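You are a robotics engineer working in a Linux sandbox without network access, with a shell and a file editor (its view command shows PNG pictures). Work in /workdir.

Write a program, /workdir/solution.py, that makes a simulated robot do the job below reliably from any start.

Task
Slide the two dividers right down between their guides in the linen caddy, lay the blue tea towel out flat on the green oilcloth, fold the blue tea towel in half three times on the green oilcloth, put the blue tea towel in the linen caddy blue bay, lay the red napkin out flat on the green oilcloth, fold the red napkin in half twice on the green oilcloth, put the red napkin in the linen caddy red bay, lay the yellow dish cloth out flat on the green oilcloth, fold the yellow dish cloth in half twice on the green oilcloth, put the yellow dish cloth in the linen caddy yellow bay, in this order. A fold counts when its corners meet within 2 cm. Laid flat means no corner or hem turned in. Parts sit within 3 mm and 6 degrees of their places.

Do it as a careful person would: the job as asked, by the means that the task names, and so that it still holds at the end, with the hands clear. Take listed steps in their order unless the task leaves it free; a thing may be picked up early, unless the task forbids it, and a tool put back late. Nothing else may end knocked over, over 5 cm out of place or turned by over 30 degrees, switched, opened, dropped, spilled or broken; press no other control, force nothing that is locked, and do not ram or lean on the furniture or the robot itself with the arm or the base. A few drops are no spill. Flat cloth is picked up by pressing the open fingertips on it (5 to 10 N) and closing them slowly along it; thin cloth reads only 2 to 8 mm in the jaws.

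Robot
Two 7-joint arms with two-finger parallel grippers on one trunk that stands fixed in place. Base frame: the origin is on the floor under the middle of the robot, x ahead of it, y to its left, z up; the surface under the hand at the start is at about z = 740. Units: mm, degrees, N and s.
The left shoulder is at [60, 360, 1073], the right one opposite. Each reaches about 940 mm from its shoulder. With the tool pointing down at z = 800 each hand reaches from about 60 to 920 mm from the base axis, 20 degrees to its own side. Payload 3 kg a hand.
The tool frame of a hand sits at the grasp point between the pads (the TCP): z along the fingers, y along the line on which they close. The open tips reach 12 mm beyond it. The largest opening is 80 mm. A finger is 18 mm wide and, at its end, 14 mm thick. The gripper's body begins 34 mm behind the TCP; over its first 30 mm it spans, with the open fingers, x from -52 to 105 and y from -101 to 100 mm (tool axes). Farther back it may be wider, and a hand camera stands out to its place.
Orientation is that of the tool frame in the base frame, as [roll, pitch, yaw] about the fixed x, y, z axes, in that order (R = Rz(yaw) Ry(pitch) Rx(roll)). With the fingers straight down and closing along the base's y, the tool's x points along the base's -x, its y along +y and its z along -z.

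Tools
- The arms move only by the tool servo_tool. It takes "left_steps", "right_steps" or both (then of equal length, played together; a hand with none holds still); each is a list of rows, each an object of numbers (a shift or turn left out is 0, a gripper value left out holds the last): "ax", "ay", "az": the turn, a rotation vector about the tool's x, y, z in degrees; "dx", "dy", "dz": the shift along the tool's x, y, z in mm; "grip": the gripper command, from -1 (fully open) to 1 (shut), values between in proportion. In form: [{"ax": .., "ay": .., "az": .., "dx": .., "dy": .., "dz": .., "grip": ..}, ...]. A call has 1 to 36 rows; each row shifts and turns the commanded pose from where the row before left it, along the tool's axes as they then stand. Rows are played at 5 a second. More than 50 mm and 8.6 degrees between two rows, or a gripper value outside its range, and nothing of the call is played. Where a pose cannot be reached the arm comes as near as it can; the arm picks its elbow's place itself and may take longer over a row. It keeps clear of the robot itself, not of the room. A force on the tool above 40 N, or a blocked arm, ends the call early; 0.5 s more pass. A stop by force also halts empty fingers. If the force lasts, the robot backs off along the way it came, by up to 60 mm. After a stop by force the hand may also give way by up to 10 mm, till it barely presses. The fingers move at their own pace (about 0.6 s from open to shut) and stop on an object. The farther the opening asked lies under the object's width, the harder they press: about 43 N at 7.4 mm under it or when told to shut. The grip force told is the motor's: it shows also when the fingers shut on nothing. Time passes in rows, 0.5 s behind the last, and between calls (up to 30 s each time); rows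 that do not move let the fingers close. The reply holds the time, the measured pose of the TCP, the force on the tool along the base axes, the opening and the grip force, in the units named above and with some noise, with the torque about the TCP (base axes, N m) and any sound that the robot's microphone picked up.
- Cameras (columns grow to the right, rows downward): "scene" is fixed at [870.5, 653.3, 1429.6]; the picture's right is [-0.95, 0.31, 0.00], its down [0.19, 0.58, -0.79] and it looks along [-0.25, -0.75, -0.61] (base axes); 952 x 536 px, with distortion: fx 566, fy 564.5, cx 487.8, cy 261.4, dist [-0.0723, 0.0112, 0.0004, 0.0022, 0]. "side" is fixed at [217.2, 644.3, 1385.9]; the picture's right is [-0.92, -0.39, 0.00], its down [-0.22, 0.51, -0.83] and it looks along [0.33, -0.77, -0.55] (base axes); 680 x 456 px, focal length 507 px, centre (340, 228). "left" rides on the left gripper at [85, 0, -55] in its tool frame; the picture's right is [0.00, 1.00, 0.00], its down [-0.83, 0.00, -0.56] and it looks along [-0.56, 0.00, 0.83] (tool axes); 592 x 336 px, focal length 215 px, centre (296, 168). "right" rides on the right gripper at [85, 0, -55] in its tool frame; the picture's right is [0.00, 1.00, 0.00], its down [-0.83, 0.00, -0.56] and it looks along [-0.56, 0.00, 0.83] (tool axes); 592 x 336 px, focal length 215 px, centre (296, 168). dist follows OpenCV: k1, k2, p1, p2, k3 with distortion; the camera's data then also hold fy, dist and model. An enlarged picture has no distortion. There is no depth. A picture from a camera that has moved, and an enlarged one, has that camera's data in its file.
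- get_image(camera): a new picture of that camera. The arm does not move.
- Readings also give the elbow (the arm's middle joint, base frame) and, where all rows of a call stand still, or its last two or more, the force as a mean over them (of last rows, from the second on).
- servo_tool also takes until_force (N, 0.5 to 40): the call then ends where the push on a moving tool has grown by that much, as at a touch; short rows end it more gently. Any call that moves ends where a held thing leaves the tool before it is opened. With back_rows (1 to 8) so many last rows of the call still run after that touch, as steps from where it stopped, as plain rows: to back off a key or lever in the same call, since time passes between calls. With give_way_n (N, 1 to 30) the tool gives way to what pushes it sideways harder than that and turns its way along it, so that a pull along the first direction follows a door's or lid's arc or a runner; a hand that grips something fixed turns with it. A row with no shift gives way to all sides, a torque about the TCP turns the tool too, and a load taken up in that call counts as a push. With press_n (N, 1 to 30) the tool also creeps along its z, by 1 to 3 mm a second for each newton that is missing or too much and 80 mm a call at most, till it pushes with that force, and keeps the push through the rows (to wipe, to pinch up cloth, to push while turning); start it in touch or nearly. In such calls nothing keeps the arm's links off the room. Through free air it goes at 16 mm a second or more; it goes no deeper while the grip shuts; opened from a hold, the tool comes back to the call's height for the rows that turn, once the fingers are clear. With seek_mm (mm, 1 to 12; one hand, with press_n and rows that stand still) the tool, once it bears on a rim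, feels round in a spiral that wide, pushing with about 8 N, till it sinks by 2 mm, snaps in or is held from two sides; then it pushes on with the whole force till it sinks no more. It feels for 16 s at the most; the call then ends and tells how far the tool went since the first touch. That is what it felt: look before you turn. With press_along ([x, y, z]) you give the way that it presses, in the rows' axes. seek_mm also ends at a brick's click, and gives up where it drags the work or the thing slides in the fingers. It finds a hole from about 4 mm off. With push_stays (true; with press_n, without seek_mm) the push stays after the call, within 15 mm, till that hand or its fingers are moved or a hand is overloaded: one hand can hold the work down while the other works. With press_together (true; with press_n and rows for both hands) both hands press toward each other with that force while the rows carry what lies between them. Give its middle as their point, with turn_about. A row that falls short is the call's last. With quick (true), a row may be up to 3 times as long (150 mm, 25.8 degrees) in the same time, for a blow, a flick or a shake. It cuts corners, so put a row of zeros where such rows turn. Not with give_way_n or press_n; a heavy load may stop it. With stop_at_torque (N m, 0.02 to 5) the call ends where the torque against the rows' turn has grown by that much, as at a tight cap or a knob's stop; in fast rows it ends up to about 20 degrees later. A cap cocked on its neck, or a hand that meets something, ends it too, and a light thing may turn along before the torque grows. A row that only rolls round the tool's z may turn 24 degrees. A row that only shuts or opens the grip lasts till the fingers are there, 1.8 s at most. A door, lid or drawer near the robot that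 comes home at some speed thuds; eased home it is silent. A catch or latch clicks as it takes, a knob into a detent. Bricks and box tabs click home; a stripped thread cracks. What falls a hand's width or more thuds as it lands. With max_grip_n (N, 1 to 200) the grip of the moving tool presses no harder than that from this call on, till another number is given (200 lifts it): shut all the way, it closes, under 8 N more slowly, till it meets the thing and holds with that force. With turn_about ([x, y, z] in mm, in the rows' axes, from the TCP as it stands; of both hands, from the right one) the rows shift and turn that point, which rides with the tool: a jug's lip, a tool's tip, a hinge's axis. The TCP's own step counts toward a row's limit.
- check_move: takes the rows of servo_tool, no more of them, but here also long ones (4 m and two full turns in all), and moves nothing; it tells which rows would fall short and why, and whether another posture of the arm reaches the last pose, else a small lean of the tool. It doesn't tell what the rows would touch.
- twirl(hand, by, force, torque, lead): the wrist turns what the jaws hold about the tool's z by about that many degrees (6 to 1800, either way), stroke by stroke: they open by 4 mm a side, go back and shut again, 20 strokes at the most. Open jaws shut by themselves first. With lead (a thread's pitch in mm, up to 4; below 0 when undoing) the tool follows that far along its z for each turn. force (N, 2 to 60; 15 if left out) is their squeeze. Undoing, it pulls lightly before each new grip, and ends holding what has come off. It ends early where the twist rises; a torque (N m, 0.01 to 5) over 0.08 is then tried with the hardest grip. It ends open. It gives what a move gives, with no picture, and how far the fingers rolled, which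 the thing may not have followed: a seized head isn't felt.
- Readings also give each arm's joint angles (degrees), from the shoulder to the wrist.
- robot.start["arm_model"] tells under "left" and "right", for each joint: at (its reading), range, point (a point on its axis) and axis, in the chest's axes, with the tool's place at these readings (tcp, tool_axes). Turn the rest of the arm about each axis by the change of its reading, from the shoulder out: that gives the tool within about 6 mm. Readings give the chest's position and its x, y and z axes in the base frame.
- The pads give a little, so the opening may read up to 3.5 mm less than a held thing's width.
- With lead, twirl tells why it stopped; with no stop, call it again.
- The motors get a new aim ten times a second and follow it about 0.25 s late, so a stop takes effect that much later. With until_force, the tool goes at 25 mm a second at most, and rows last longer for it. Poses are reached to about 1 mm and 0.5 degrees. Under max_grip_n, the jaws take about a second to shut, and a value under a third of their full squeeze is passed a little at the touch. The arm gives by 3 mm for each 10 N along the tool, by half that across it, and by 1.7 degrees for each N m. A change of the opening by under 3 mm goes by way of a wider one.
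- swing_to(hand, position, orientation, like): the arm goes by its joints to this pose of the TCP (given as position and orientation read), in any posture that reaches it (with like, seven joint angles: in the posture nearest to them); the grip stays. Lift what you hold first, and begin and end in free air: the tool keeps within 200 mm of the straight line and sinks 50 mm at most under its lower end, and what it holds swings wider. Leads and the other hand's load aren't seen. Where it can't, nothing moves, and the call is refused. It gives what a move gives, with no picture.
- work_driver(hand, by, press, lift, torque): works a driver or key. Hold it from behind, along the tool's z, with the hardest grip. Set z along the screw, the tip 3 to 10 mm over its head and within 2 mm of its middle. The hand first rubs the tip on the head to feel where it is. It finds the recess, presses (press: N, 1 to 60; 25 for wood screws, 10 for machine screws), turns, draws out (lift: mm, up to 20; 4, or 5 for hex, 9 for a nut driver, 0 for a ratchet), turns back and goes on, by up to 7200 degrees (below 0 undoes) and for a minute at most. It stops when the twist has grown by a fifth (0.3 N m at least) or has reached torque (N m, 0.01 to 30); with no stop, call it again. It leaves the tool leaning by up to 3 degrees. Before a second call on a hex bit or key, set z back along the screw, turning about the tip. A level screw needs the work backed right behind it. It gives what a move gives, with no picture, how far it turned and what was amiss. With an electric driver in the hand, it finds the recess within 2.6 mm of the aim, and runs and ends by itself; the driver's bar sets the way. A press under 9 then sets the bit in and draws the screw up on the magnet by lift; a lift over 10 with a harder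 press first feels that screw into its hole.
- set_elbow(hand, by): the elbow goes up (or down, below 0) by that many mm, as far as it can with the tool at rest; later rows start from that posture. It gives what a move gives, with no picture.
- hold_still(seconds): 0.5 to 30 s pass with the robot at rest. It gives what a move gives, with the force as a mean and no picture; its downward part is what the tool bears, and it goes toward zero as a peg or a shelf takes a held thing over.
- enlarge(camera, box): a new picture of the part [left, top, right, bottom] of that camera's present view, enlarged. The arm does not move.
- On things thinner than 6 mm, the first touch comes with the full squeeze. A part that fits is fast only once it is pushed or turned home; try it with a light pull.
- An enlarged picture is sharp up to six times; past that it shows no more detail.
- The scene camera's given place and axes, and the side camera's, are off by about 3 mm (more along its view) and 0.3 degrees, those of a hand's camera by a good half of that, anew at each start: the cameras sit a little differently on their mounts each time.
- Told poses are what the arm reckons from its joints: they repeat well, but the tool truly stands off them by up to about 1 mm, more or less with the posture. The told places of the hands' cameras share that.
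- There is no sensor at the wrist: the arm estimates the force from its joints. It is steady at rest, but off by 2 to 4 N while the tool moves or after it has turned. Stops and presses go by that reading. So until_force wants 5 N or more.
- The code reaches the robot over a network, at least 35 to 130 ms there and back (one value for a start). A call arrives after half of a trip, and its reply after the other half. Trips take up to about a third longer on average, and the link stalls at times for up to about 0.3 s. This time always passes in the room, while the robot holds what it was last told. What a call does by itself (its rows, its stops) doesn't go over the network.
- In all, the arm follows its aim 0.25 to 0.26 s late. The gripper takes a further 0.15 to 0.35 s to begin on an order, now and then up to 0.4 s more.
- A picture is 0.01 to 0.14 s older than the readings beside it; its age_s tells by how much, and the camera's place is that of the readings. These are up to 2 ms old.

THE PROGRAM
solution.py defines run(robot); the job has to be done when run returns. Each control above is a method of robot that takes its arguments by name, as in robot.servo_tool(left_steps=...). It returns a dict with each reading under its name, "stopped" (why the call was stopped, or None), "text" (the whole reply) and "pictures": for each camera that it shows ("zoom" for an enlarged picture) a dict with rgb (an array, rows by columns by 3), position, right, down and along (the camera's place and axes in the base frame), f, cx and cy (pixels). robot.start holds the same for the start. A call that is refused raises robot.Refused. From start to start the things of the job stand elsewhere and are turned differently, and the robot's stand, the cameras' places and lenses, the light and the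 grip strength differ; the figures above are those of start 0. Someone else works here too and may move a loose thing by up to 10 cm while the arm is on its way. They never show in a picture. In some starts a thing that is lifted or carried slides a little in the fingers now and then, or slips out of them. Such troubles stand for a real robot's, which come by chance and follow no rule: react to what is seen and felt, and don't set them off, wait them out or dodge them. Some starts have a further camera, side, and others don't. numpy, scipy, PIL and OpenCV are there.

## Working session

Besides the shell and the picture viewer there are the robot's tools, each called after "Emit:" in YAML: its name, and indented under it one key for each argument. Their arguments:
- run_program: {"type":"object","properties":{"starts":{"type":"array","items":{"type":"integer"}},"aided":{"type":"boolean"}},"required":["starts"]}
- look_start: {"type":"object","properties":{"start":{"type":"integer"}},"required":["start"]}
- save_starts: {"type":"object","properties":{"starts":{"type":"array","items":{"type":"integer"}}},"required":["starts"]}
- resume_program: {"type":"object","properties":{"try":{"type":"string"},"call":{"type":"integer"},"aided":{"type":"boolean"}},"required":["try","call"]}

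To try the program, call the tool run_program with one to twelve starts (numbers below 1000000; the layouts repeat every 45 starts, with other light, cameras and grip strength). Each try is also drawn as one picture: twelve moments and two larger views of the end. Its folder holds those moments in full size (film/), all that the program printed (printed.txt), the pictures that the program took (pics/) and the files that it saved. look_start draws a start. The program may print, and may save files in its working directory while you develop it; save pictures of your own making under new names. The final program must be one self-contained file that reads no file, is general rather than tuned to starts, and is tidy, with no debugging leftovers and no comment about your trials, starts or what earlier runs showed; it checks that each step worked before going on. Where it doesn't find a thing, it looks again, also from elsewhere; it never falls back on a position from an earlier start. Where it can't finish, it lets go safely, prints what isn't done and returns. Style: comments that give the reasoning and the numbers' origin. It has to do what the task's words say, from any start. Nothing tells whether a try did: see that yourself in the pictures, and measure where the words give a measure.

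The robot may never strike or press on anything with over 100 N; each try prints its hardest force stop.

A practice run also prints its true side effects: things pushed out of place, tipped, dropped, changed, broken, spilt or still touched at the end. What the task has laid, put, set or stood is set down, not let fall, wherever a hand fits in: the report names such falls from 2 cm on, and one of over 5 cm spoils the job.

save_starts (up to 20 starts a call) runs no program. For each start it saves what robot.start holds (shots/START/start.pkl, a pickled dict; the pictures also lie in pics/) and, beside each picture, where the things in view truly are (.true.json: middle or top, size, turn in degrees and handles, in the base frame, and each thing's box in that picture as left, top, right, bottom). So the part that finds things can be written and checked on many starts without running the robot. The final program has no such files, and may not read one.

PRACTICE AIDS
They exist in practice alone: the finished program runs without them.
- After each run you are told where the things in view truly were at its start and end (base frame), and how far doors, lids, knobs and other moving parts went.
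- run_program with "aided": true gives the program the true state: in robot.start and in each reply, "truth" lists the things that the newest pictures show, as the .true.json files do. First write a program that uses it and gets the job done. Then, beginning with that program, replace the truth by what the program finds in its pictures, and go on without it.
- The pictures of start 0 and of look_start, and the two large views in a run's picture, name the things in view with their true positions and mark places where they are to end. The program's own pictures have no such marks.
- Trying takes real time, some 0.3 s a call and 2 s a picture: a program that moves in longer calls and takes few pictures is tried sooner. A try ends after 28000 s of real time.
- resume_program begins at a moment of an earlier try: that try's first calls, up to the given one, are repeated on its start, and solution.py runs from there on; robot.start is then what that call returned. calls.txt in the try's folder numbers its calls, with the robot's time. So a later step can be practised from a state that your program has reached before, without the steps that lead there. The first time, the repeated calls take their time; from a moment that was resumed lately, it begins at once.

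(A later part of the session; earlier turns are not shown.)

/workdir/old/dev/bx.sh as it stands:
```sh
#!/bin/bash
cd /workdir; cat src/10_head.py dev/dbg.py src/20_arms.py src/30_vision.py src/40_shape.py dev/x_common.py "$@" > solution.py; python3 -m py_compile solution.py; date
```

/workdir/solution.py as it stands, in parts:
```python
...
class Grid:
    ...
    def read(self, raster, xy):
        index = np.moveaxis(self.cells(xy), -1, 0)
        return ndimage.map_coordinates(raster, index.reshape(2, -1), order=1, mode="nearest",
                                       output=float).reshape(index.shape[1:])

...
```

```bash
cd /workdir; cat > /tmp/mont.py <<'E'
import sys,glob,os,json,numpy as np,cv2
def ids(k):
    return sorted(int(os.path.basename(p).split('_')[0]) for p in glob.glob(f'runs/077_start{k}/pics/*_zoom.png'))
for k in range(200,212):
    a=ids(k); s=set(a)
    print(k,[ (i if (i-1 in s or i+1 in s) else f'*{i}') for i in a if (i-1 not in s and i+1 not in s)])
E
python3 /tmp/mont.py; cat runs/077_start200/pics/408_zoom.json; python3 -c "
from PIL import Image
for n in (388,390,391,398,408,416): print(Image.open(f'/workdir/runs/077_start200/pics/{n}_zoom.png').size)"; sed -n 770,960p solution.py
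```

```text
200 ['*10', '*13', '*15', '*24', '*26', '*44', '*47', '*184', '*233', '*241', '*248', '*251', '*388', '*408', '*416', '*423', '*427', '*647', '*667', '*675']
201 ['*6', '*9', '*11', '*30', '*33', '*193', '*221', '*230', '*236', '*239', '*397', '*417', '*426', '*433', '*436', '*578', '*598', '*606']
202 ['*10', '*12', '*15', '*23', '*25', '*45', '*47', '*65', '*67', '*320', '*339', '*347', '*354', '*357', '*461', '*480', '*488', '*496', '*499', '*502', '*505', '*508', '*511', '*518', '*521', '*658', '*677', '*685']
203 ['*10', '*12', '*14', '*33', '*35', '*221', '*249', '*258', '*265', '*268', '*466', '*486', '*495', '*502', '*505', '*661', '*681', '*689']
204 ['*10', '*12', '*14', '*23', '*26', '*45', '*47', '*204', '*225', '*234', '*240', '*243', '*384', '*404', '*413', '*420', '*423', '*560', '*579', '*587']
205 ['*10', '*12', '*14', '*23', '*25', '*44', '*46', '*62', '*67', '*69', '*282', '*302', '*311', '*317', '*320', '*460', '*480', '*488', '*495', '*498', '*578', '*596', '*604']
206 ['*10', '*12', '*15', '*34', '*37', '*274', '*294', '*303', '*310', '*313']
207 ['*10', '*13', '*15', '*18', '*37', '*39', '*239', '*259', '*268', '*275', '*279', '*475', '*495', '*503', '*510', '*513', '*659', '*661', '*663', '*679', '*687']
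208 ['*10', '*12', '*14', '*16', '*19', '*38', '*40', '*205', '*226', '*235', '*242', '*245', '*996', '*1022', '*1031', '*1038', '*1041', '*1212', '*1229', '*1237']
209 ['*7', '*9', '*12', '*31', '*34', '*269', '*289', '*298', '*304', '*307', '*430', '*449', '*457', '*464', '*467', '*563', '*582', '*590']
210 ['*10', '*12', '*14', '*23', '*25', '*44', '*46', '*217', '*245', '*254', '*260', '*263', '*407', '*427', '*435', '*442', '*445', '*539', '*558', '*566']
211 ['*10', '*12', '*15', '*33', '*35', '*183', '*204', '*212', '*220', '*223', '*514', '*533', '*542', '*549', '*552', '*726', '*746', '*754']
{"position": [539.8, 291.6, 1219.8], "right": [-0.0074, 1.0, 0.0004], "down": [0.9804, 0.0072, 0.1969], "along": [0.1969, 0.0018, -0.9804], "f": 312.7, "cx": 430.5, "cy": 228.4, "age_s": 0.105}(592, 336)
(592, 336)
(592, 336)
(592, 336)
(592, 336)
(592, 336)
class Bench:
    CRUISE = TOUCH + 100.0                  # the hand's underside clears everything on the table
    HIGH_EDGE = TABLE + 58.0                # the dividers stand 52 mm over the table
    GIVE_UP = 2200.0                        # seconds; about twice what the job takes with no mishap

    def __init__(self, robot):
        self.arms = Arms(robot)
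        self.middle = self.half = None      # of the oilcloth
        self.table_edge = None              # the x at which the table begins
        self.bays = {}                      # by colour
        self.stand = None                   # the middle of the dividers' stand
        self.white = {}                     # the oilcloth's tint in each hand's camera
        self.patient_till = math.inf        # the time up to which small flaws are worth starting over

    def overlook(self, flaw):
        """Tells whether patience with the present cloth has run out; the flaw then stays, and is told."""
        if self.arms.state["time_s"] < self.patient_till:
            return False
        print(f"Not done well: {flaw}.")
        return True

    def zoom(self, hand, points):
        """A picture from a hand's camera, enlarged to the part that holds these points, if any."""
        if points is None:
            return Picture(self.arms.call("get_image", camera=hand)["pictures"][hand])
        pixels = hand_camera(self.arms.stance(hand)).pixels(points)
        box = np.r_[np.clip(pixels.min(0), 0, (560, 316)), np.clip(pixels.max(0), (32, 20), (592, 336))]
        reply = self.arms.call("enlarge", camera=hand, box=[int(edge) for edge in box])
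        return Picture(reply["pictures"]["zoom"])

    def find_oilcloth(self):
        """Looks from high over the middle of the arms' reach, then again from over what it found."""
        guesses = [vec(520, 0), vec(520, -180), vec(660, 0), vec(400, 0), vec(520, 180)]
        for _ in range(8):
            guess = guesses.pop(0)
            self.arms.move({hand: eased_reach(hand, viewpoint(guess + (0, SIDE[hand] * 190), 490))
                            for hand in HANDS}, gap=80)
            grid = Grid(guess, (330, 460), 1.5)
            pictures = {hand: self.zoom(hand, grid.corners(TABLE)) for hand in HANDS}
            tints, mask = {}, np.zeros(grid.shape, bool)
            for hand, picture in pictures.items():
                colours, seen = picture.sample(grid.points(TABLE))
                tints[hand] = tint(cv2.GaussianBlur(colours, (0, 0), 1.0))
                tints[hand][~seen] = 0.0
                mask |= green(tints[hand])
            mask = opened(mask, 3)
            if mask.sum() * grid.cell ** 2 > 4e4:
                low, high = np.percentile(grid.xy[mask & largest(mask)], (0.5, 99.5), axis=0)
                middle, half = (low + high) / 2, (high - low) / 2 + 1.5
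                if abs(middle[0] - guess[0]) < 25 and abs(middle[1] - guess[1]) < 120:
                    self.middle, self.half = middle, half
                    # The wall is 490 mm right of the oilcloth's middle, and the arm up to 110 mm thick there.
                    self.arms.wall = middle[1] - 365
                    self.white = {hand: np.median(t[mask & green(t)], axis=0) for hand, t in tints.items()}
                    # The table begins where the colour changes most in front of the oilcloth.
                    front = Grid(middle - (half[0] + 22, 0), (16, 180))
                    profile = np.median(pictures["right"].sample(front.points(TABLE))[0], axis=1)
                    self.table_edge = front.xy[np.abs(np.gradient(profile, axis=0)).sum(1).argmax(), 0, 0]
                    return
                guesses.insert(0, middle)
            if not guesses:
                break
        raise Trouble("the oilcloth was not found")

    def view_caddy(self, place, height):
        self.arms.move({"right": eased_reach("right", viewpoint(place, height, 90))})

    def find_bays(self, colours=("blue", "yellow", "red")):
        """Finds empty bays by their paint, from above."""
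        beside = self.middle - (0, self.half[1] + 120)
        guesses = [beside + shift for shift in ((60, 0), (60, 70), (-40, 0), (170, 0))]
        if self.bays:
            guesses.insert(0, np.mean([self.bays[colour].centre for colour in colours], axis=0))
        for _ in range(8):
            guess = guesses.pop(0)
            self.view_caddy(guess, 300)
            grid = Grid(guess, (340, 150))
            picture = self.zoom("right", grid.corners(FLOOR))
            samples, seen = picture.sample(grid.points(FLOOR))
            masks = painted(tint(cv2.GaussianBlur(samples, (0, 0), 1.0)) - self.white["right"])
            seen &= (np.abs(grid.xy - self.middle) > self.half).any(-1) & (grid.xy[..., 0] > self.table_edge)
            found, sound = {}, 0
            for colour in colours:
                mask = largest(opened(masks[colour] & seen, 8))
                if mask.sum() > 3000:
                    centre, size, angle = cv2.minAreaRect(grid.xy[mask].astype(np.float32))
                    way = toward(wrap(angle, 0, 90))
                    length, width = (np.ptp(grid.xy[mask] @ axis) for axis in (way, left_of(way)))
                    found[colour] = Bay(vec(*centre), way, length)
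                    sound += abs(width - 2 * PAINT_HALF) < 12 and mask.sum() > 0.6 * length * width
            if found:
                middle = np.mean([bay.centre for bay in found.values()], axis=0)
                if sound == len(colours) and dist(middle, guess) < 50:
                    if len(colours) == 1:
                        shift = middle - self.bays[colours[0]].centre
                        self.bays = each(self.bays, lambda bay: bay._replace(centre=bay.centre + shift))
                    self.bays.update(found)
                    return
                if dist(middle, guess) > 20:
                    guesses.insert(0, middle)
            if not guesses:
                break
        raise Trouble("the caddy was not found")

    def slots(self):
        """The dividers' places, between the bays, the nearer one first."""
        bays = sorted(self.bays.values(), key=lambda bay: bay.centre[0])
        way = unit(bays[-1].centre - bays[0].centre)
        return [Plate((a.centre + b.centre + way * (a.length - b.length) / 2) / 2, heading(way) + 90)
                for a, b in zip(bays, bays[1:])]

    def in_caddy(self, xy, margin=0.0):
        return np.any([in_bay(bay, xy, RIM + margin) for bay in self.bays.values()], axis=0)

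    @property
    def caddy_edge(self):
        """The y at which the caddy begins."""
        return max(bay.centre[1] + abs(bay.way[1]) * bay.length / 2 for bay in self.bays.values()) + PAINT_HALF + RIM + 1

    def lookout(self, hand):
        """Where a hand waits, with all of the oilcloth in its camera's view. Nearer than x = 520, the
        right upper arm would stand upright, and its elbow could not be set."""
        place = self.middle + (max(0.0, 520 - self.middle[0]) * (hand == "right"), SIDE[hand] * 190)
        return eased_reach(hand, viewpoint(place, 450))

    def aside(self, hand):
        """Where a hand leaves the whole oilcloth to the other; the right one has a wall beside it."""
        return viewpoint(self.middle + (-30, 380 if hand == "left" else -320), 480)

    def withdraw(self):
        """Both hands rise, open and go to their lookouts; if they hinder each other, they part first."""
        for attempt in range(4):
            now = self.arms.stances()
            apart = unit(now["left"].xy - now["right"].xy) * 25.0 * attempt
            legs = [{hand: eased_reach(hand, stance.moved(SIDE[hand] * apart).level(max(stance.spot[2], self.CRUISE)))
                     for hand, stance in now.items()}]
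            goal = {hand: self.lookout(hand) for hand in HANDS}
            if attempt:
                legs += [{hand: goal[hand]} for hand in (HANDS if attempt % 2 else HANDS[::-1])]
            if all(dist(now[hand].spot, goal[hand].spot) < 5 and self.arms.gap(hand) > 75 for hand in HANDS):
                break
            try:
                tracks = self.arms.route([(leg, 550.0) for leg in legs + [goal]])
                low = [any(track[row].spot[2] < self.CRUISE - 1 for track in tracks.values())
                       for row in range(len(tracks["left"]))]
                self.arms.follow(tracks, np.where(low, max(map(self.arms.gap, HANDS)), 80).clip(0, 80))
                break
            except Trouble:
                if attempt == 3:
                    raise
        self.arms.raise_elbow("left")
        self.arms.raise_elbow("right", 15.0)

    def see(self, cloth, hands=HANDS, centre=None, height=TABLE + 2.0):
        """The cloth as these hands' cameras see it from where they are, or None. What stands up
        from the table is seen displaced, each camera its own way; only what all see is kept."""
        grid = Grid(self.middle if centre is None else centre, (250, 290))
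        offset = grid.xy - self.middle
        on_green = (np.abs(offset) < self.half - 3).all(-1)
        # The table ends 15 mm before the oilcloth; the stand's corners lie 67 mm from its middle.
        barred = (grid.xy[..., 1] < self.caddy_edge) | (offset[..., 0] < -self.half[0] - 22)
        near_stand = np.linalg.norm(grid.xy - self.stand, axis=-1) < 67
        on_table = grid.xy[..., 0] > self.table_edge + 2
        views, others = [], np.zeros(grid.shape, bool)
        for hand in hands:
            colours, seen = self.zoom(hand, grid.corners(TABLE)).sample(grid.points(height))
            masks = dyed(tint(cv2.GaussianBlur(colours, (0, 0), 0.8)) - self.white[hand], on_green & ~near_stand)
            seen &= on_table
            views.append(closed(opened(masks.pop(cloth.colour) & seen & ~barred, 1), 2))
            for mask in masks.values():
                others |= opened(mask & seen, 3)
        mine = largest(np.all(views, axis=0))
        if mine.sum() < 0.06 * cloth.length * cloth.width:
            return None
        sight = Sight(grid, mine, views, others & ~(grown(mine, 6) | barred | near_stand), barred | near_stand)
        return sight

    def look(self, cloth):
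        self.withdraw()
        return self.see(cloth)

    def astray_in_caddy(self, cloth):
        """Where the cloth shows in and round the caddy, apart from its own bay, whose paint has its colour."""
        bay = self.bays[cloth.colour]
        self.view_caddy(bay.centre + (0, 10), 340)
        self.arms.grip(["right"], [80])
        grid = Grid(bay.centre + (0, 20), (230, 150))
        picture = self.zoom("right", grid.corners(FLOOR + 40))
        colours, seen = picture.sample(grid.points(FLOOR + 40))
        seen &= (grid.xy[..., 0] > self.table_edge + 25) & ~in_bay(bay, grid.xy, 6)
        return grid, opened(painted(tint(cv2.GaussianBlur(colours, (0, 0), 1.0)) - self.white["right"])[cloth.colour] & seen, 4)
```

```bash
cd /workdir; cat > /tmp/mont.py <<'E'
import sys,glob,os,json,numpy as np,cv2
R={200:[(388,408,416),(647,667,675)],201:[(397,417,426),(578,598,606)],202:[(461,480,488),(658,677,685)],203:[(466,486,495),(661,681,689)],
204:[(384,404,413),(560,579,587)],205:[(460,480,488),(578,596,604)],207:[(475,495,503),(659,679,687)],208:[(996,1022,1031),(1212,1229,1237)],209:[(430,449,457),(563,582,590)],210:[(407,427,435),(539,558,566)],211:[(514,533,542),(726,746,754)]}
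S={200:(74,34),201:(34,25),202:(17,23),203:(10,19),204:(9,11),205:(19,9),207:(42,34),208:(43,52),209:(4,39),210:(12,4),211:(43,38)}
def load(k,n):
    p=f'runs/077_start{k}/pics/{n:03d}_zoom'
    return cv2.imread(p+'.png'),json.load(open(p+'.json'))
def ortho(k,n,c,half,z,sc=1.6):
    im,j=load(k,n)
    xs=np.arange(half,-half,-1/sc); 
    X,Y=np.meshgrid(c[0]+xs,c[1]+xs,indexing='ij')
    P=np.stack([X,Y,np.full_like(X,z)],-1)-np.array(j['position'])
    d=P@np.array(j['along']); u=j['f']*(P@np.array(j['right']))/d+j['cx']; v=j['f']*(P@np.array(j['down']))/d+j['cy']
    return cv2.remap(im,u.astype(np.float32),v.astype(np.float32),cv2.INTER_CUBIC)
def centre(k,n,col,z):
    im,j=load(k,n); f=im.astype(float)+5; b,g,r=f[...,0],f[...,1],f[...,2]
    m=(r>1.7*g)&(r>1.7*b) if col==0 else (r>1.9*b)&(g>1.55*b)&(g>0.68*r)
    m=cv2.morphologyEx(m.astype(np.uint8),cv2.MORPH_OPEN,np.ones((3,3)))
    m=cv2.morphologyEx(m,cv2.MORPH_CLOSE,np.ones((7,7)))
    n_,l,st,ce=cv2.connectedComponentsWithStats(m)
    i=1+st[1:,4].argmax(); u,v=ce[i]
    ray=np.array(j['along'])+(u-j['cx'])/j['f']*np.array(j['right'])+(v-j['cy'])/j['f']*np.array(j['down'])
    p=np.array(j['position']); return (p+ray*(z-p[2])/ray[2])[:2]
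col=int(sys.argv[1]); ks=[int(a) for a in sys.argv[2:]]
rows=[]
for k in ks:
    a,h,s=R[k][col]
    have=sorted(int(os.path.basename(p).split('_')[0]) for p in glob.glob(f'runs/077_start{k}/pics/*_zoom.png'))
    pairs=[i for i in have if a<i<h and i+1 in have]
    t=[]
    for n in (pairs[0],pairs[0]+1,pairs[-1]+1):
        try: t.append(ortho(k,n,centre(k,n,col,746),95,746))
        except Exception as e: t.append(np.zeros((304,304,3),np.uint8))
    im,j=load(k,s); 
    t.append(cv2.resize(im[16:320,144:448],(304,304)))
    r=np.hstack([cv2.resize(x,(304,304)) for x in t]); r=np.clip(r.astype(float)*1.5,0,255).astype(np.uint8)
    cv2.putText(r,f'{k} {S[k][col]}',(5,20),0,0.7,(255,255,255),2); rows.append(r)
cv2.imwrite(f'/tmp/m{col}.png',np.vstack(rows))
E
python3 /tmp/mont.py 0 200 201 207 211 210; python3 /tmp/mont.py 1 200 207 209 211 210
```

```text
(no output)
```

View /tmp/m0.png

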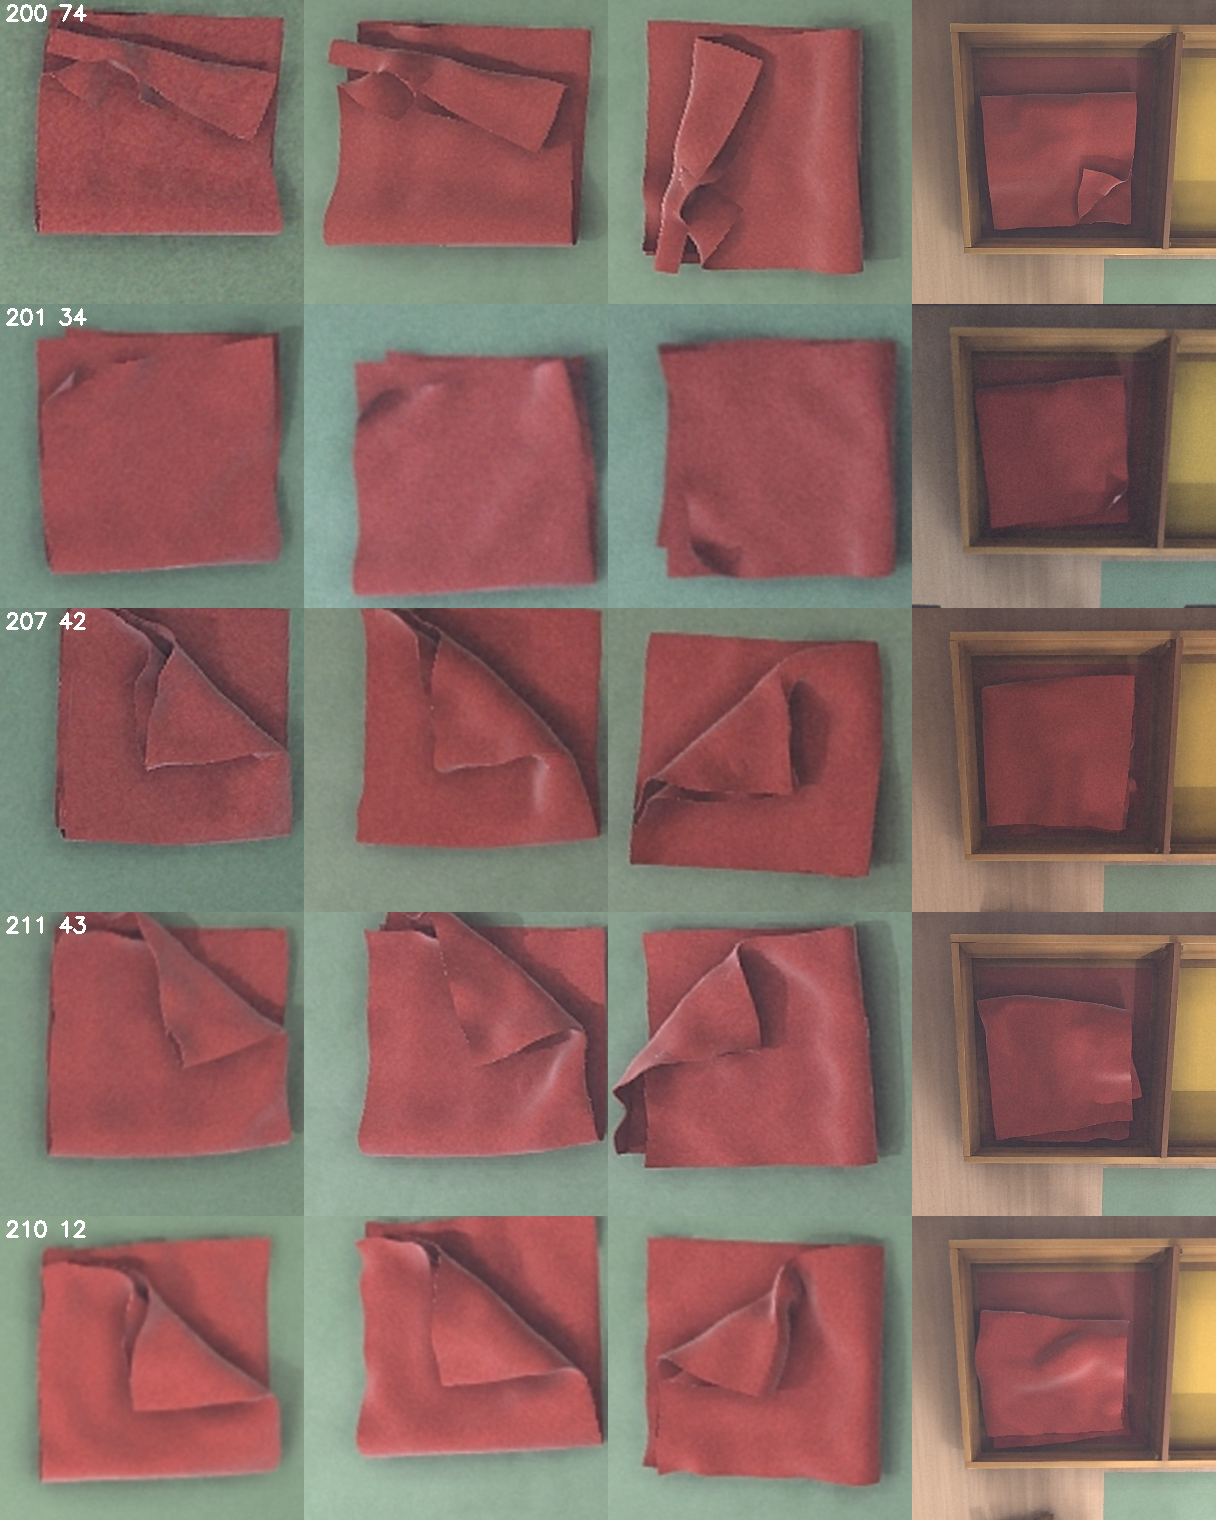

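View /tmp/m1.png

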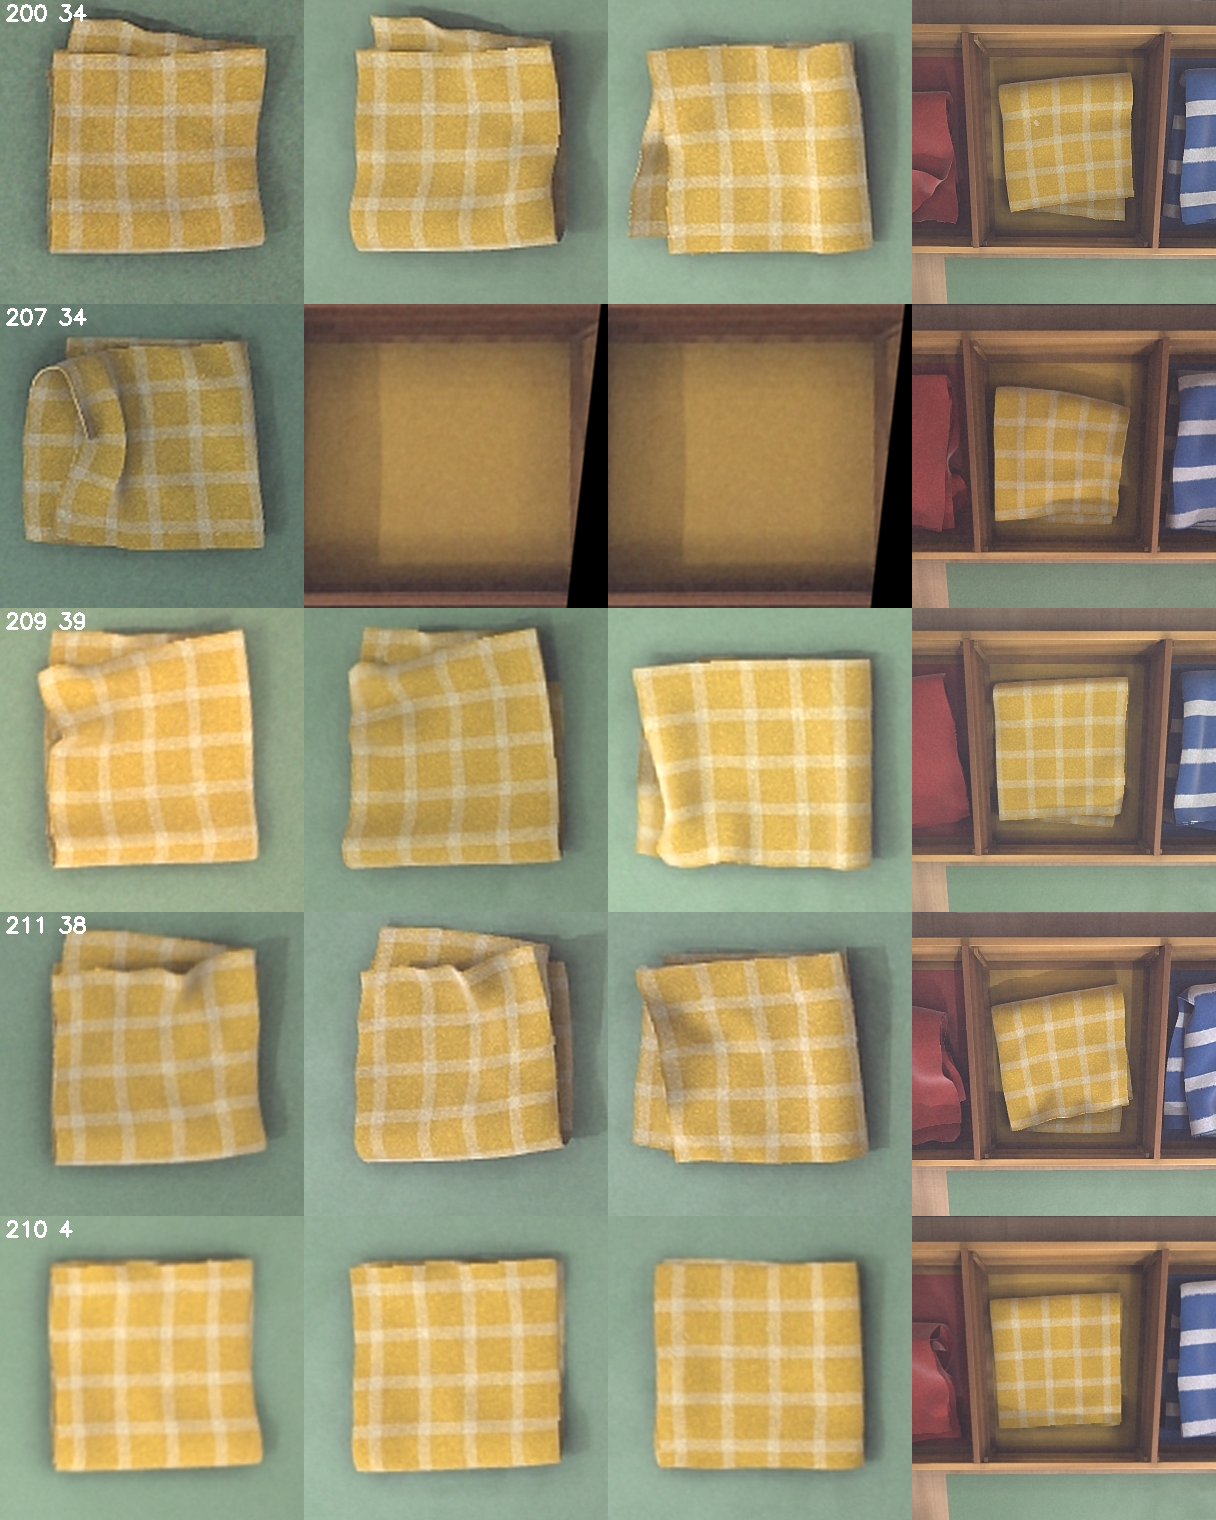

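```bash
cd /workdir; python3 /tmp/mont.py 0 202 203 204 205 209; python3 /tmp/mont.py 1 201 202 203 204 205; sed -n 80,135p solution.py; sed -n 275,356p solution.py; sed -n 655,717p solution.py
```

```text
def tilt(lean):
    """The rotation that swings downward fingers toward the level direction `lean` (degrees)."""
    return cv2.Rodrigues(np.radians([lean[1], -lean[0], 0.0]))[0]


class Stance:
    """A pose with the fingers down, in numbers that can be blended without losing whole turns.
    The jaws close across the heading `yaw`, and the hand's camera sits opposite to it."""

    def __init__(self, spot, yaw=0.0, lean=(0.0, 0.0)):
        self.spot, self.yaw, self.lean = np.asarray(spot, float), yaw, np.asarray(lean, float)
        cos, sin = toward(yaw)
        self.axes = tilt(self.lean) @ [[-cos, -sin, 0], [-sin, cos, 0], [0, 0, -1]]

    @staticmethod
    def of(spot, axes, about):
        """The stance with these tool axes whose yaw is nearest to `about`."""
        lean = unit(axes[:2, 2]) * math.degrees(math.acos(min(1.0, -axes[2, 2])))
        return Stance(spot, wrap(heading(-tilt(lean).T @ axes[:, 0]), about), lean)

    @property
    def xy(self):
        return self.spot[:2]

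    def carry(self, points):
        """Points of the tool frame in the base frame."""
        return self.spot + np.asarray(points) @ self.axes.T

    def moved(self, shift):
        return Stance(self.spot + np.r_[shift, 0.0][:3], self.yaw, self.lean)

    def drawn_back(self, distance):
        return self.moved(-distance * self.axes[:, 2])

    def level(self, z):
        return Stance(at(self.spot, z), self.yaw, self.lean)

    def blend(self, other, share):
        return Stance(self.spot + (other.spot - self.spot) * share,
                      self.yaw + (other.yaw - self.yaw) * share,
                      self.lean + (other.lean - self.lean) * share)

    def angle_to(self, other):
        return math.hypot(other.yaw - self.yaw, dist(other.lean, self.lean))


def each(stances, change):
    return {hand: change(stance) for hand, stance in stances.items()}


# ---------------------------------------------------------------------------------------------
# The arms: what they can reach, what they would touch, and how they are moved
# ---------------------------------------------------------------------------------------------

        """The jaws squeeze, and something keeps them apart."""
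        return self.state[hand + "_grasp_force"] > 5 and self.gap(hand) > 0.9

    def play(self, tracks, gaps=None, **options):
        """Plays one stance a row for each hand; `gaps` holds one opening, or one for each row,
        for all hands or by hand. Returns why the call was stopped, or None."""
        count = len(next(iter(tracks.values())))
        gaps = gaps if isinstance(gaps, dict) else dict.fromkeys(tracks, gaps)
        last = self.stances(tracks)
        for first in range(0, count, 36):
            steps, quick = {}, False
            for hand, track in tracks.items():
                rows = steps[hand + "_steps"] = []
                for index in range(first, min(count, first + 36)):
                    back = last[hand].axes.T
                    shift = back @ (track[index].spot - last[hand].spot)
                    turn = Rotation.from_matrix(back @ track[index].axes).as_rotvec(degrees=True)
                    quick |= bool(np.linalg.norm(shift) > 49.5 or np.linalg.norm(turn) > 8.5)
                    rows.append(dict(zip(("dx", "dy", "dz", "ax", "ay", "az"), map(float, np.r_[shift, turn]))))
                    if gaps[hand] is not None:
                        rows[-1]["grip"] = float(1.0 - np.broadcast_to(gaps[hand], count)[index] / 40.0)
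                    last[hand] = track[index]
            reply = self.call("servo_tool", **steps, **options, **({"quick": True} if quick else {}))
            if reply["stopped"]:
                return reply["stopped"]
        return None

    def follow(self, tracks, gaps=None, **options):
        """As play, but refuses a way that brings the arms together, and minds a stop."""
        now = self.stances()
        room = min(room_between(now) - 2.0, 2.0)
        for stances in zip(*tracks.values()):
            if room_between({**now, **dict(zip(tracks, stances))}) < room:
                raise Trouble("the arms would meet")
        if "right" in tracks:
            self.mind_wall(tracks["right"])
        stopped = self.play(tracks, gaps, **options)
        if stopped:
            raise Trouble(stopped)
        if any(dist(self.stance(hand).spot, track[-1].spot) > 15 for hand, track in tracks.items()):
            raise Trouble("an arm fell short")

    def route(self, legs):
        """Straight lines from the present stances; a leg is ({hand: stance}, speed)."""
        last = self.stances({hand for goal, _ in legs for hand in goal})
        tracks = {hand: [] for hand in last}
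        for goal, speed in legs:
            goal = {**last, **goal}
            seconds = max(max(dist(goal[hand].spot, last[hand].spot) / speed,
                              last[hand].angle_to(goal[hand]) / 75.0) for hand in last)
            count = max(1, math.ceil(seconds / self.ROW))
            for hand in last:
                tracks[hand] += [last[hand].blend(goal[hand], (row + 1) / count) for row in range(count)]
            last = goal
        return tracks

    def move(self, *goals, speed=500.0, gap=None):
        self.follow(self.route([(goal, speed) for goal in goals]), gap)

    def trace(self, curve, seconds, gaps=None):
        """Follows curve(0..1), which gives {hand: stance}, starting and ending gently."""
        now = self.stances()
        for count in range(max(2, round(seconds / self.ROW)), 60):
            stations = [curve(eased((row + 1) / count)) for row in range(count)]
            if all(dist(a[hand].spot, b[hand].spot) < 120 and a[hand].angle_to(b[hand]) < 17
                   for a, b in zip([now] + stations, stations) for hand in b):
                break
        self.follow({hand: [station[hand] for station in stations] for hand in stations[0]}, gaps)

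    def glide(self, goal, seconds):
        """A straight, gentle move, for hands that carry something."""
        start = self.stances(goal)
        self.trace(lambda share: {hand: start[hand].blend(goal[hand], share) for hand in goal}, seconds)

    def feel(self, hand, goal, force, speed=25.0):
        """Goes slowly toward a stance till something bears on the hand; returns how far it fell short."""
        self.play(self.route([({hand: goal}, speed)]), until_force=force)
        return dist(self.stance(hand).spot, goal.spot)

    def grip(self, hands, gaps, **options):
        """Works the jaws, one row for each opening, with the hands standing still."""
        return self.play({hand: [self.stance(hand)] * len(gaps) for hand in hands}, gaps, **options)
FAR, LEFT, NEAR, RIGHT = range(4)


class Frame:
    """The four straight sides that an outline would have without its dents. Corner k lies
    between the sides k - 1 and k; side 0 is the far one, then come left, near and right."""

    def __init__(self, ring):
        centre, size, angle = cv2.minAreaRect(ring.astype(np.float32))
        self.ring = ring
        self.normals, self.offsets = [], []
        for side in range(4):
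            normal = toward(wrap(angle, 0, 90) + 90 * side)
            depth, along = ((ring - centre) @ np.array([normal, left_of(normal)]).T).T
            chosen = (depth > 0.5 * depth.max()) & (np.abs(along) < 0.8 * along.max())
            slope, offset = 0.0, depth.max()
            for slack in (12, 6, 3, 3):
                if chosen.sum() > 12:
                    slope, offset = np.polyfit(along[chosen], depth[chosen], 1)
                chosen &= depth > offset + slope * along - slack
            self.normals.append(unit(normal - slope * left_of(normal)))
            self.offsets.append(self.normals[-1] @ (centre + offset * normal))
        self.corners = np.array([np.linalg.solve([self.normals[k - 1], self.normals[k]],
                                                 [self.offsets[k - 1], self.offsets[k]]) for k in range(4)])
        self.centre = self.corners.mean(0)
        self.lengths = np.linalg.norm(np.roll(self.corners, -1, 0) - self.corners, axis=1)

    def missing(self, points):
        """How far the outline stays inside these points of the frame."""
        contour = self.ring.astype(np.float32)
        return np.array([max(0.0, -cv2.pointPolygonTest(contour, tuple(map(float, p)), True)) for p in points])

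    def along(self, side, shares):
        first, second = self.corners[side], self.corners[(side + 1) % 4]
        return first + np.outer(shares, second - first)

    def dent(self, side):
        """The deepest dent in a side, away from its corners, and where it is."""
        points = self.along(side, np.linspace(0.15, 0.85, 15))
        depths = self.missing(points)
        return depths.max(), points[depths.argmax()]

    @property
    def skew(self):
        return abs(dist(*self.corners[::2]) - dist(*self.corners[1::2]))


# ---------------------------------------------------------------------------------------------
# The table: where the oilcloth and the cloths are, and where the hands may go
# ---------------------------------------------------------------------------------------------

# Sizes as the cloths measure in a picture when they lie flat.
Cloth = namedtuple("Cloth", "name colour length width folds")
CLOTHS = (Cloth("blue tea towel", "blue", 414.0, 294.0, 3),
          Cloth("red napkin", "red", 291.0, 291.0, 2),
          Cloth("yellow dish cloth", "yellow", 255.0, 255.0, 2))

# A bay by its painted floor: the middle, the direction of the caddy's length, and its size that way.
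Bay = namedtuple("Bay", "centre way length")
PAINT_HALF, STRIP, RIM = 86.2, 18.0, 15.0   # half a paint's width; bare wood between paints and round them
# Where an upright divider stands, or is to stand; it runs along `yaw`.
Plate = namedtuple("Plate", "xy yaw")
```

View /tmp/m0.png

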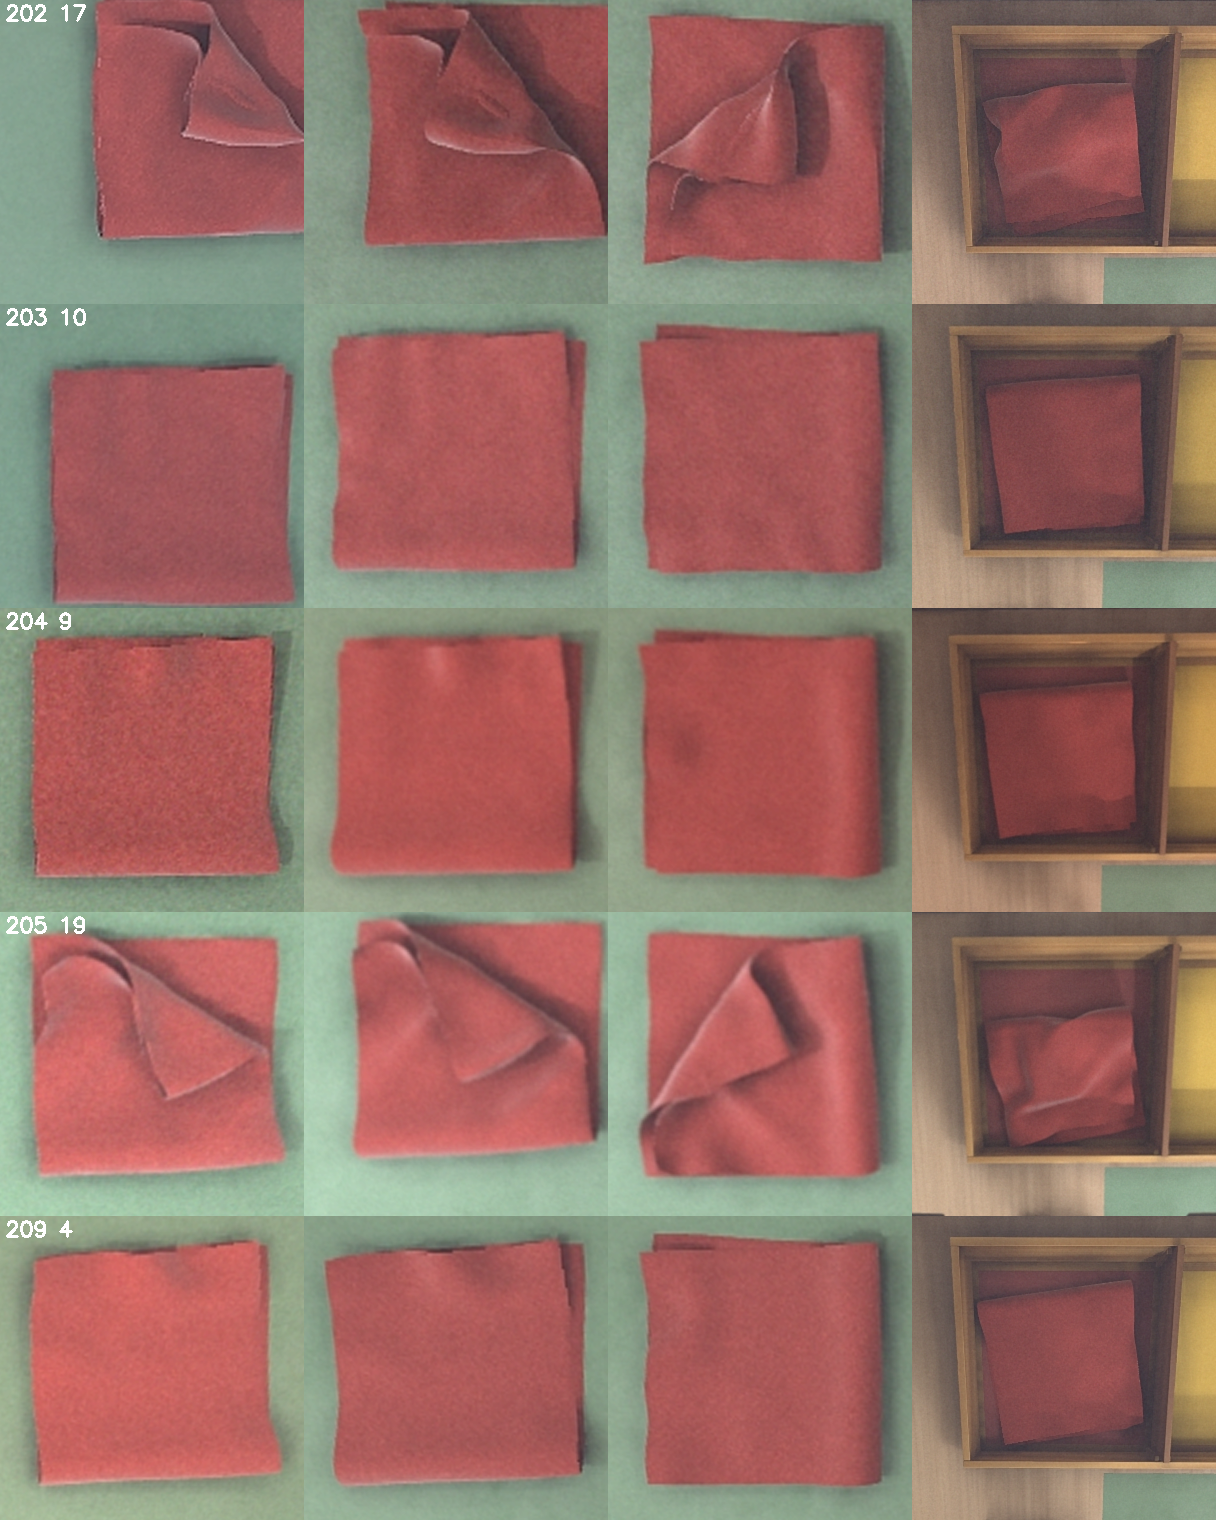

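View /tmp/m1.png

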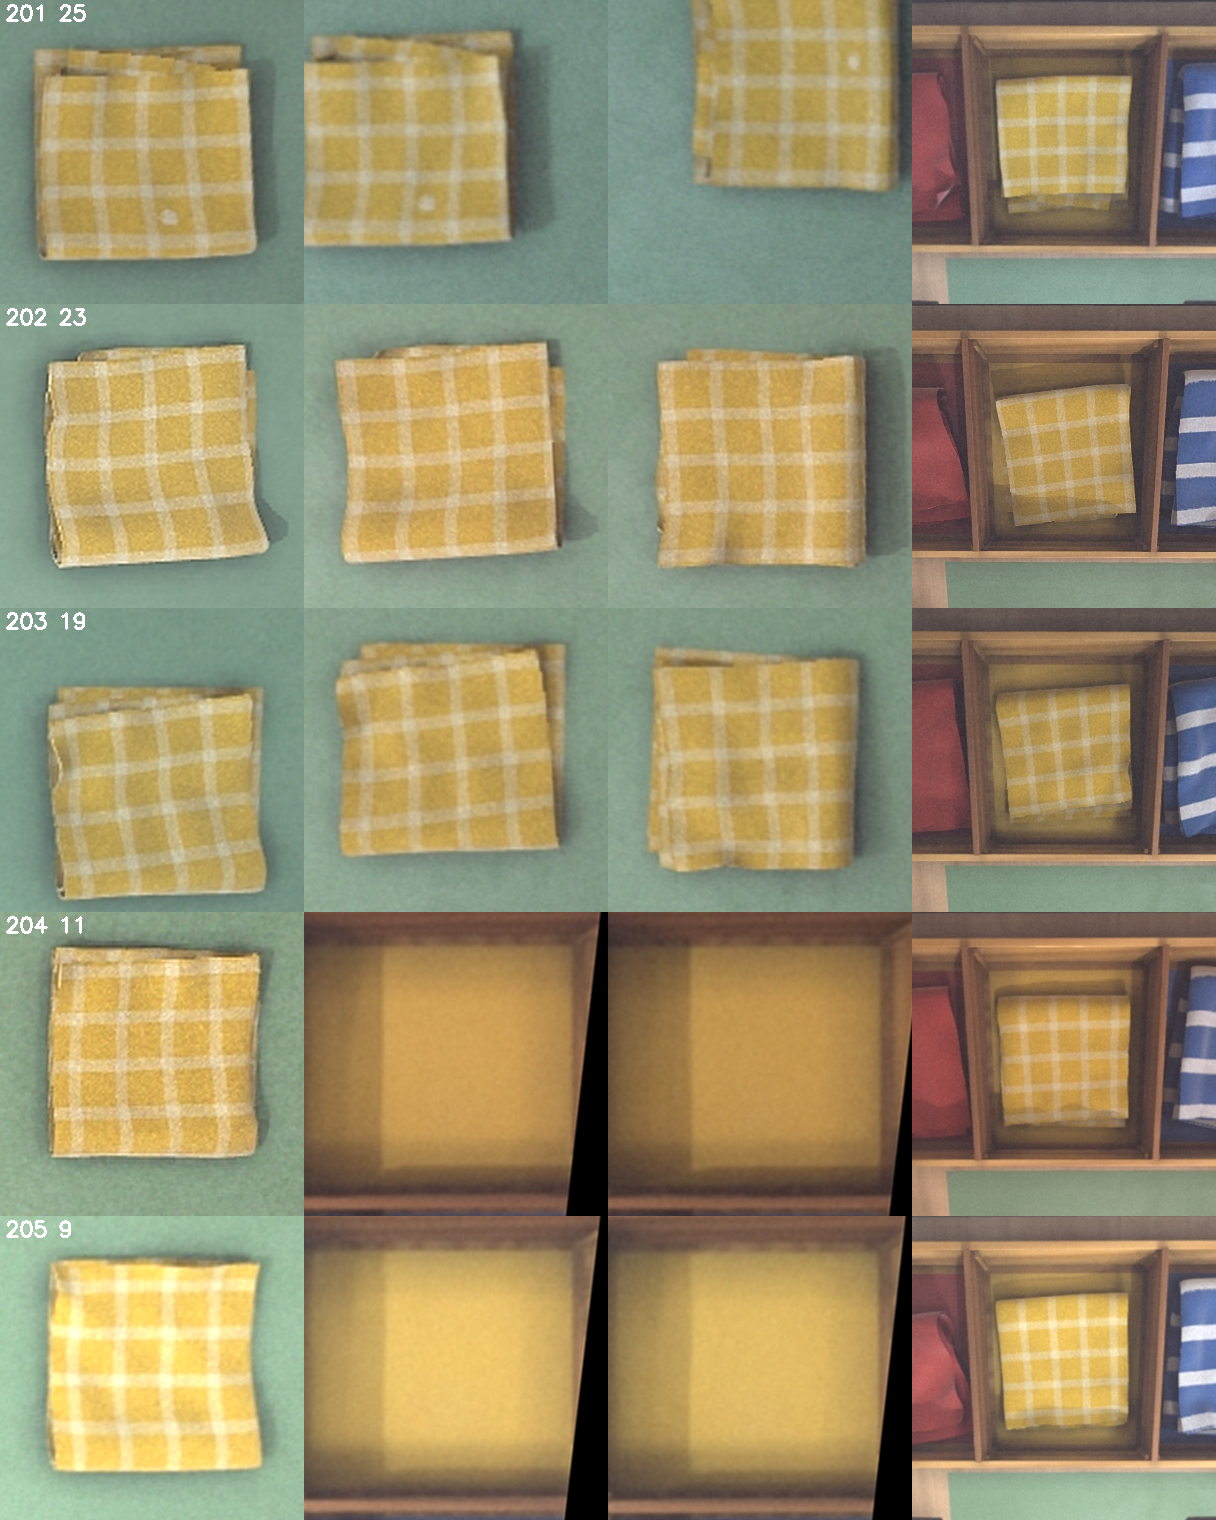

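```bash
cd /workdir; python3 - <<'E'
import os,glob,time,re
for run in range(62,78):
    ds=sorted(glob.glob(f'runs/{run:03d}_*'))
    out=[]
    for d in ds:
        try:
            L=open(d+'/calls.txt').read().strip().split('\n'); t0=float(L[0].split()[1]); t=float(L[-1].split()[1])
            ps=sorted(glob.glob(d+'/pics/*.png'),key=os.path.getmtime)
            out.append((d.split('_',1)[1],round(t),round(os.path.getmtime(ps[-1])-os.path.getmtime(ps[0])), round(os.path.getmtime(ps[0])-os.path.getmtime(d+'/solution.py'))))
        except Exception as e: out.append((d,str(e)[:20]))
    print(run,len(ds),out[:12])
E
ls runs | grep -v "_start[0-9]*$" | tail; ls dev; cat dev/bx.sh; cat dev/e23.py | head -80; cat /tmp/cut.py
```

```text
62 1 [('start2', 160, 0, -1798056586)]
63 1 [('start2', 251, 0, -1798056664)]
64 1 [('start2', 196, 0, -1798057263)]
65 1 [('start3', 180, 0, -1798057634)]
66 1 [('start3', 155, 0, -1798058271)]
67 1 [('start3', 167, 0, -1798058853)]
68 12 [('start103', 1032, 0, -1798059333), ('start108', 919, 0, -1798059333), ('start109', 1100, 0, -1798059336), ('start117', 1102, 0, -1798059379), ('start119', 1101, 0, -1798059334), ('start90', 1103, 0, -1798059379), ('start91', 1104, 0, -1798059380), ('start93', 938, 0, -1798059379), ('start94', 978, 0, -1798059336), ('start95', 1101, 0, -1798059378), ('start97', 1010, 0, -1798059380), ('start99', 952, 0, -1798059333)]
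69 1 [('start3', 201, 0, -1798062498)]
70 12 [('start103', 1251, 0, -1798063038), ('start108', 604, 0, -1798063037), ('start109', 1252, 0, -1798063069), ('start117', 1250, 0, -1798063067), ('start119', 1252, 0, -1798063069), ('start90', 1251, 0, -1798063038), ('start91', 1251, 0, -1798063033), ('start93', 1175, 0, -1798063064), ('start94', 1246, 0, -1798063038), ('start95', 603, 0, -1798063066), ('start97', 667, 0, -1798063068), ('start99', 1016, 0, -1798063039)]
71 1 [('start95', 186, 0, -1798069100)]
72 1 [('start95', 382, 0, -1798069511)]
73 1 [('start95', 316, 0, -1798070527)]
74 12 [('start103', 767, 0, -1798072075), ('start108', 1352, 0, -1798072074), ('start109', 1206, 0, -1798072104), ('start117', 1351, 0, -1798072103), ('start119', 1352, 0, -1798072104), ('start90', 1352, 0, -1798072073), ('start91', 1352, 0, -1798072104), ('start93', 1196, 0, -1798072073), ('start94', 1350, 0, -1798072074), ('start95', 1198, 0, -1798072074), ('start97', 1351, 0, -1798072099), ('start99', 836, 0, -1798072100)]
75 2 [('start119', 112, 0, -1798077069), ('start99', 122, 0, -1798077069)]
76 12 [('start103', 1001, 0, -1798077573), ('start108', 1002, 0, -1798077573), ('start109', 1001, 0, -1798077574), ('start117', 1005, 0, -1798077507), ('start119', 1002, 0, -1798077573), ('start90', 1000, 0, -1798077506), ('start91', 1001, 0, -1798077573), ('start93', 1000, 0, -1798077508), ('start94', 1002, 0, -1798077507), ('start95', 1001, 0, -1798077514), ('start97', 1002, 0, -1798077574), ('start99', 1002, 0, -1798077514)]
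77 12 [('start200', 1056, 0, -1798081120), ('start201', 939, 0, -1798081050), ('start202', 1024, 0, -1798081056), ('start203', 1072, 0, -1798081052), ('start204', 914, 0, -1798081057), ('start205', 953, 0, -1798081060), ('start206', 1950, 0, -1798081060), ('start207', 1112, 0, -1798081114), ('start208', 1981, 0, -1798081117), ('start209', 914, 0, -1798081123), ('start210', 848, 0, -1798081124), ('start211', 1169, 0, -1798081117)]
an20.py
an21.py
an22.py
an23.py
an24.py
an25.py
an34.py
an50.py
an51.py
an57.py
an58.py
an59.py
an60.py
an61.py
an70.py
an71.py
an72.py
an73.py
an74.py
an75.py
an76.py
base0.py
bx.sh
col.py
col2.py
col3.py
dbg.py
e1.py
e10.py
e11.py
e12.py
e13.py
e14.py
e15.py
e16.py
e17.py
e18.py
e19.py
e2.py
e20.py
e21.py
e22.py
e23.py
e3.py
e4.py
e5.py
e6.py
e7.py
e8.py
e9.py
fake.py
final.py
ik.py
looks.py
mk.py
mont.py
off1.py
ortho.py
ov.py
show.sh
undef.py
x_common.py
x_div.py
x_fold.py
x_see.py
#!/bin/bash
cd /workdir; cat src/10_head.py dev/dbg.py src/[2-8]*.py "$@" > solution.py; python3 -m py_compile solution.py; date
_run=run
def run(robot):
    D.truth=robot.start.get('truth'); D.cut=CUT
    try: _run(robot)
    except Cut: say('CUT')
    except Exception: say('CRASH',traceback.format_exc())
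CUT=1000
```

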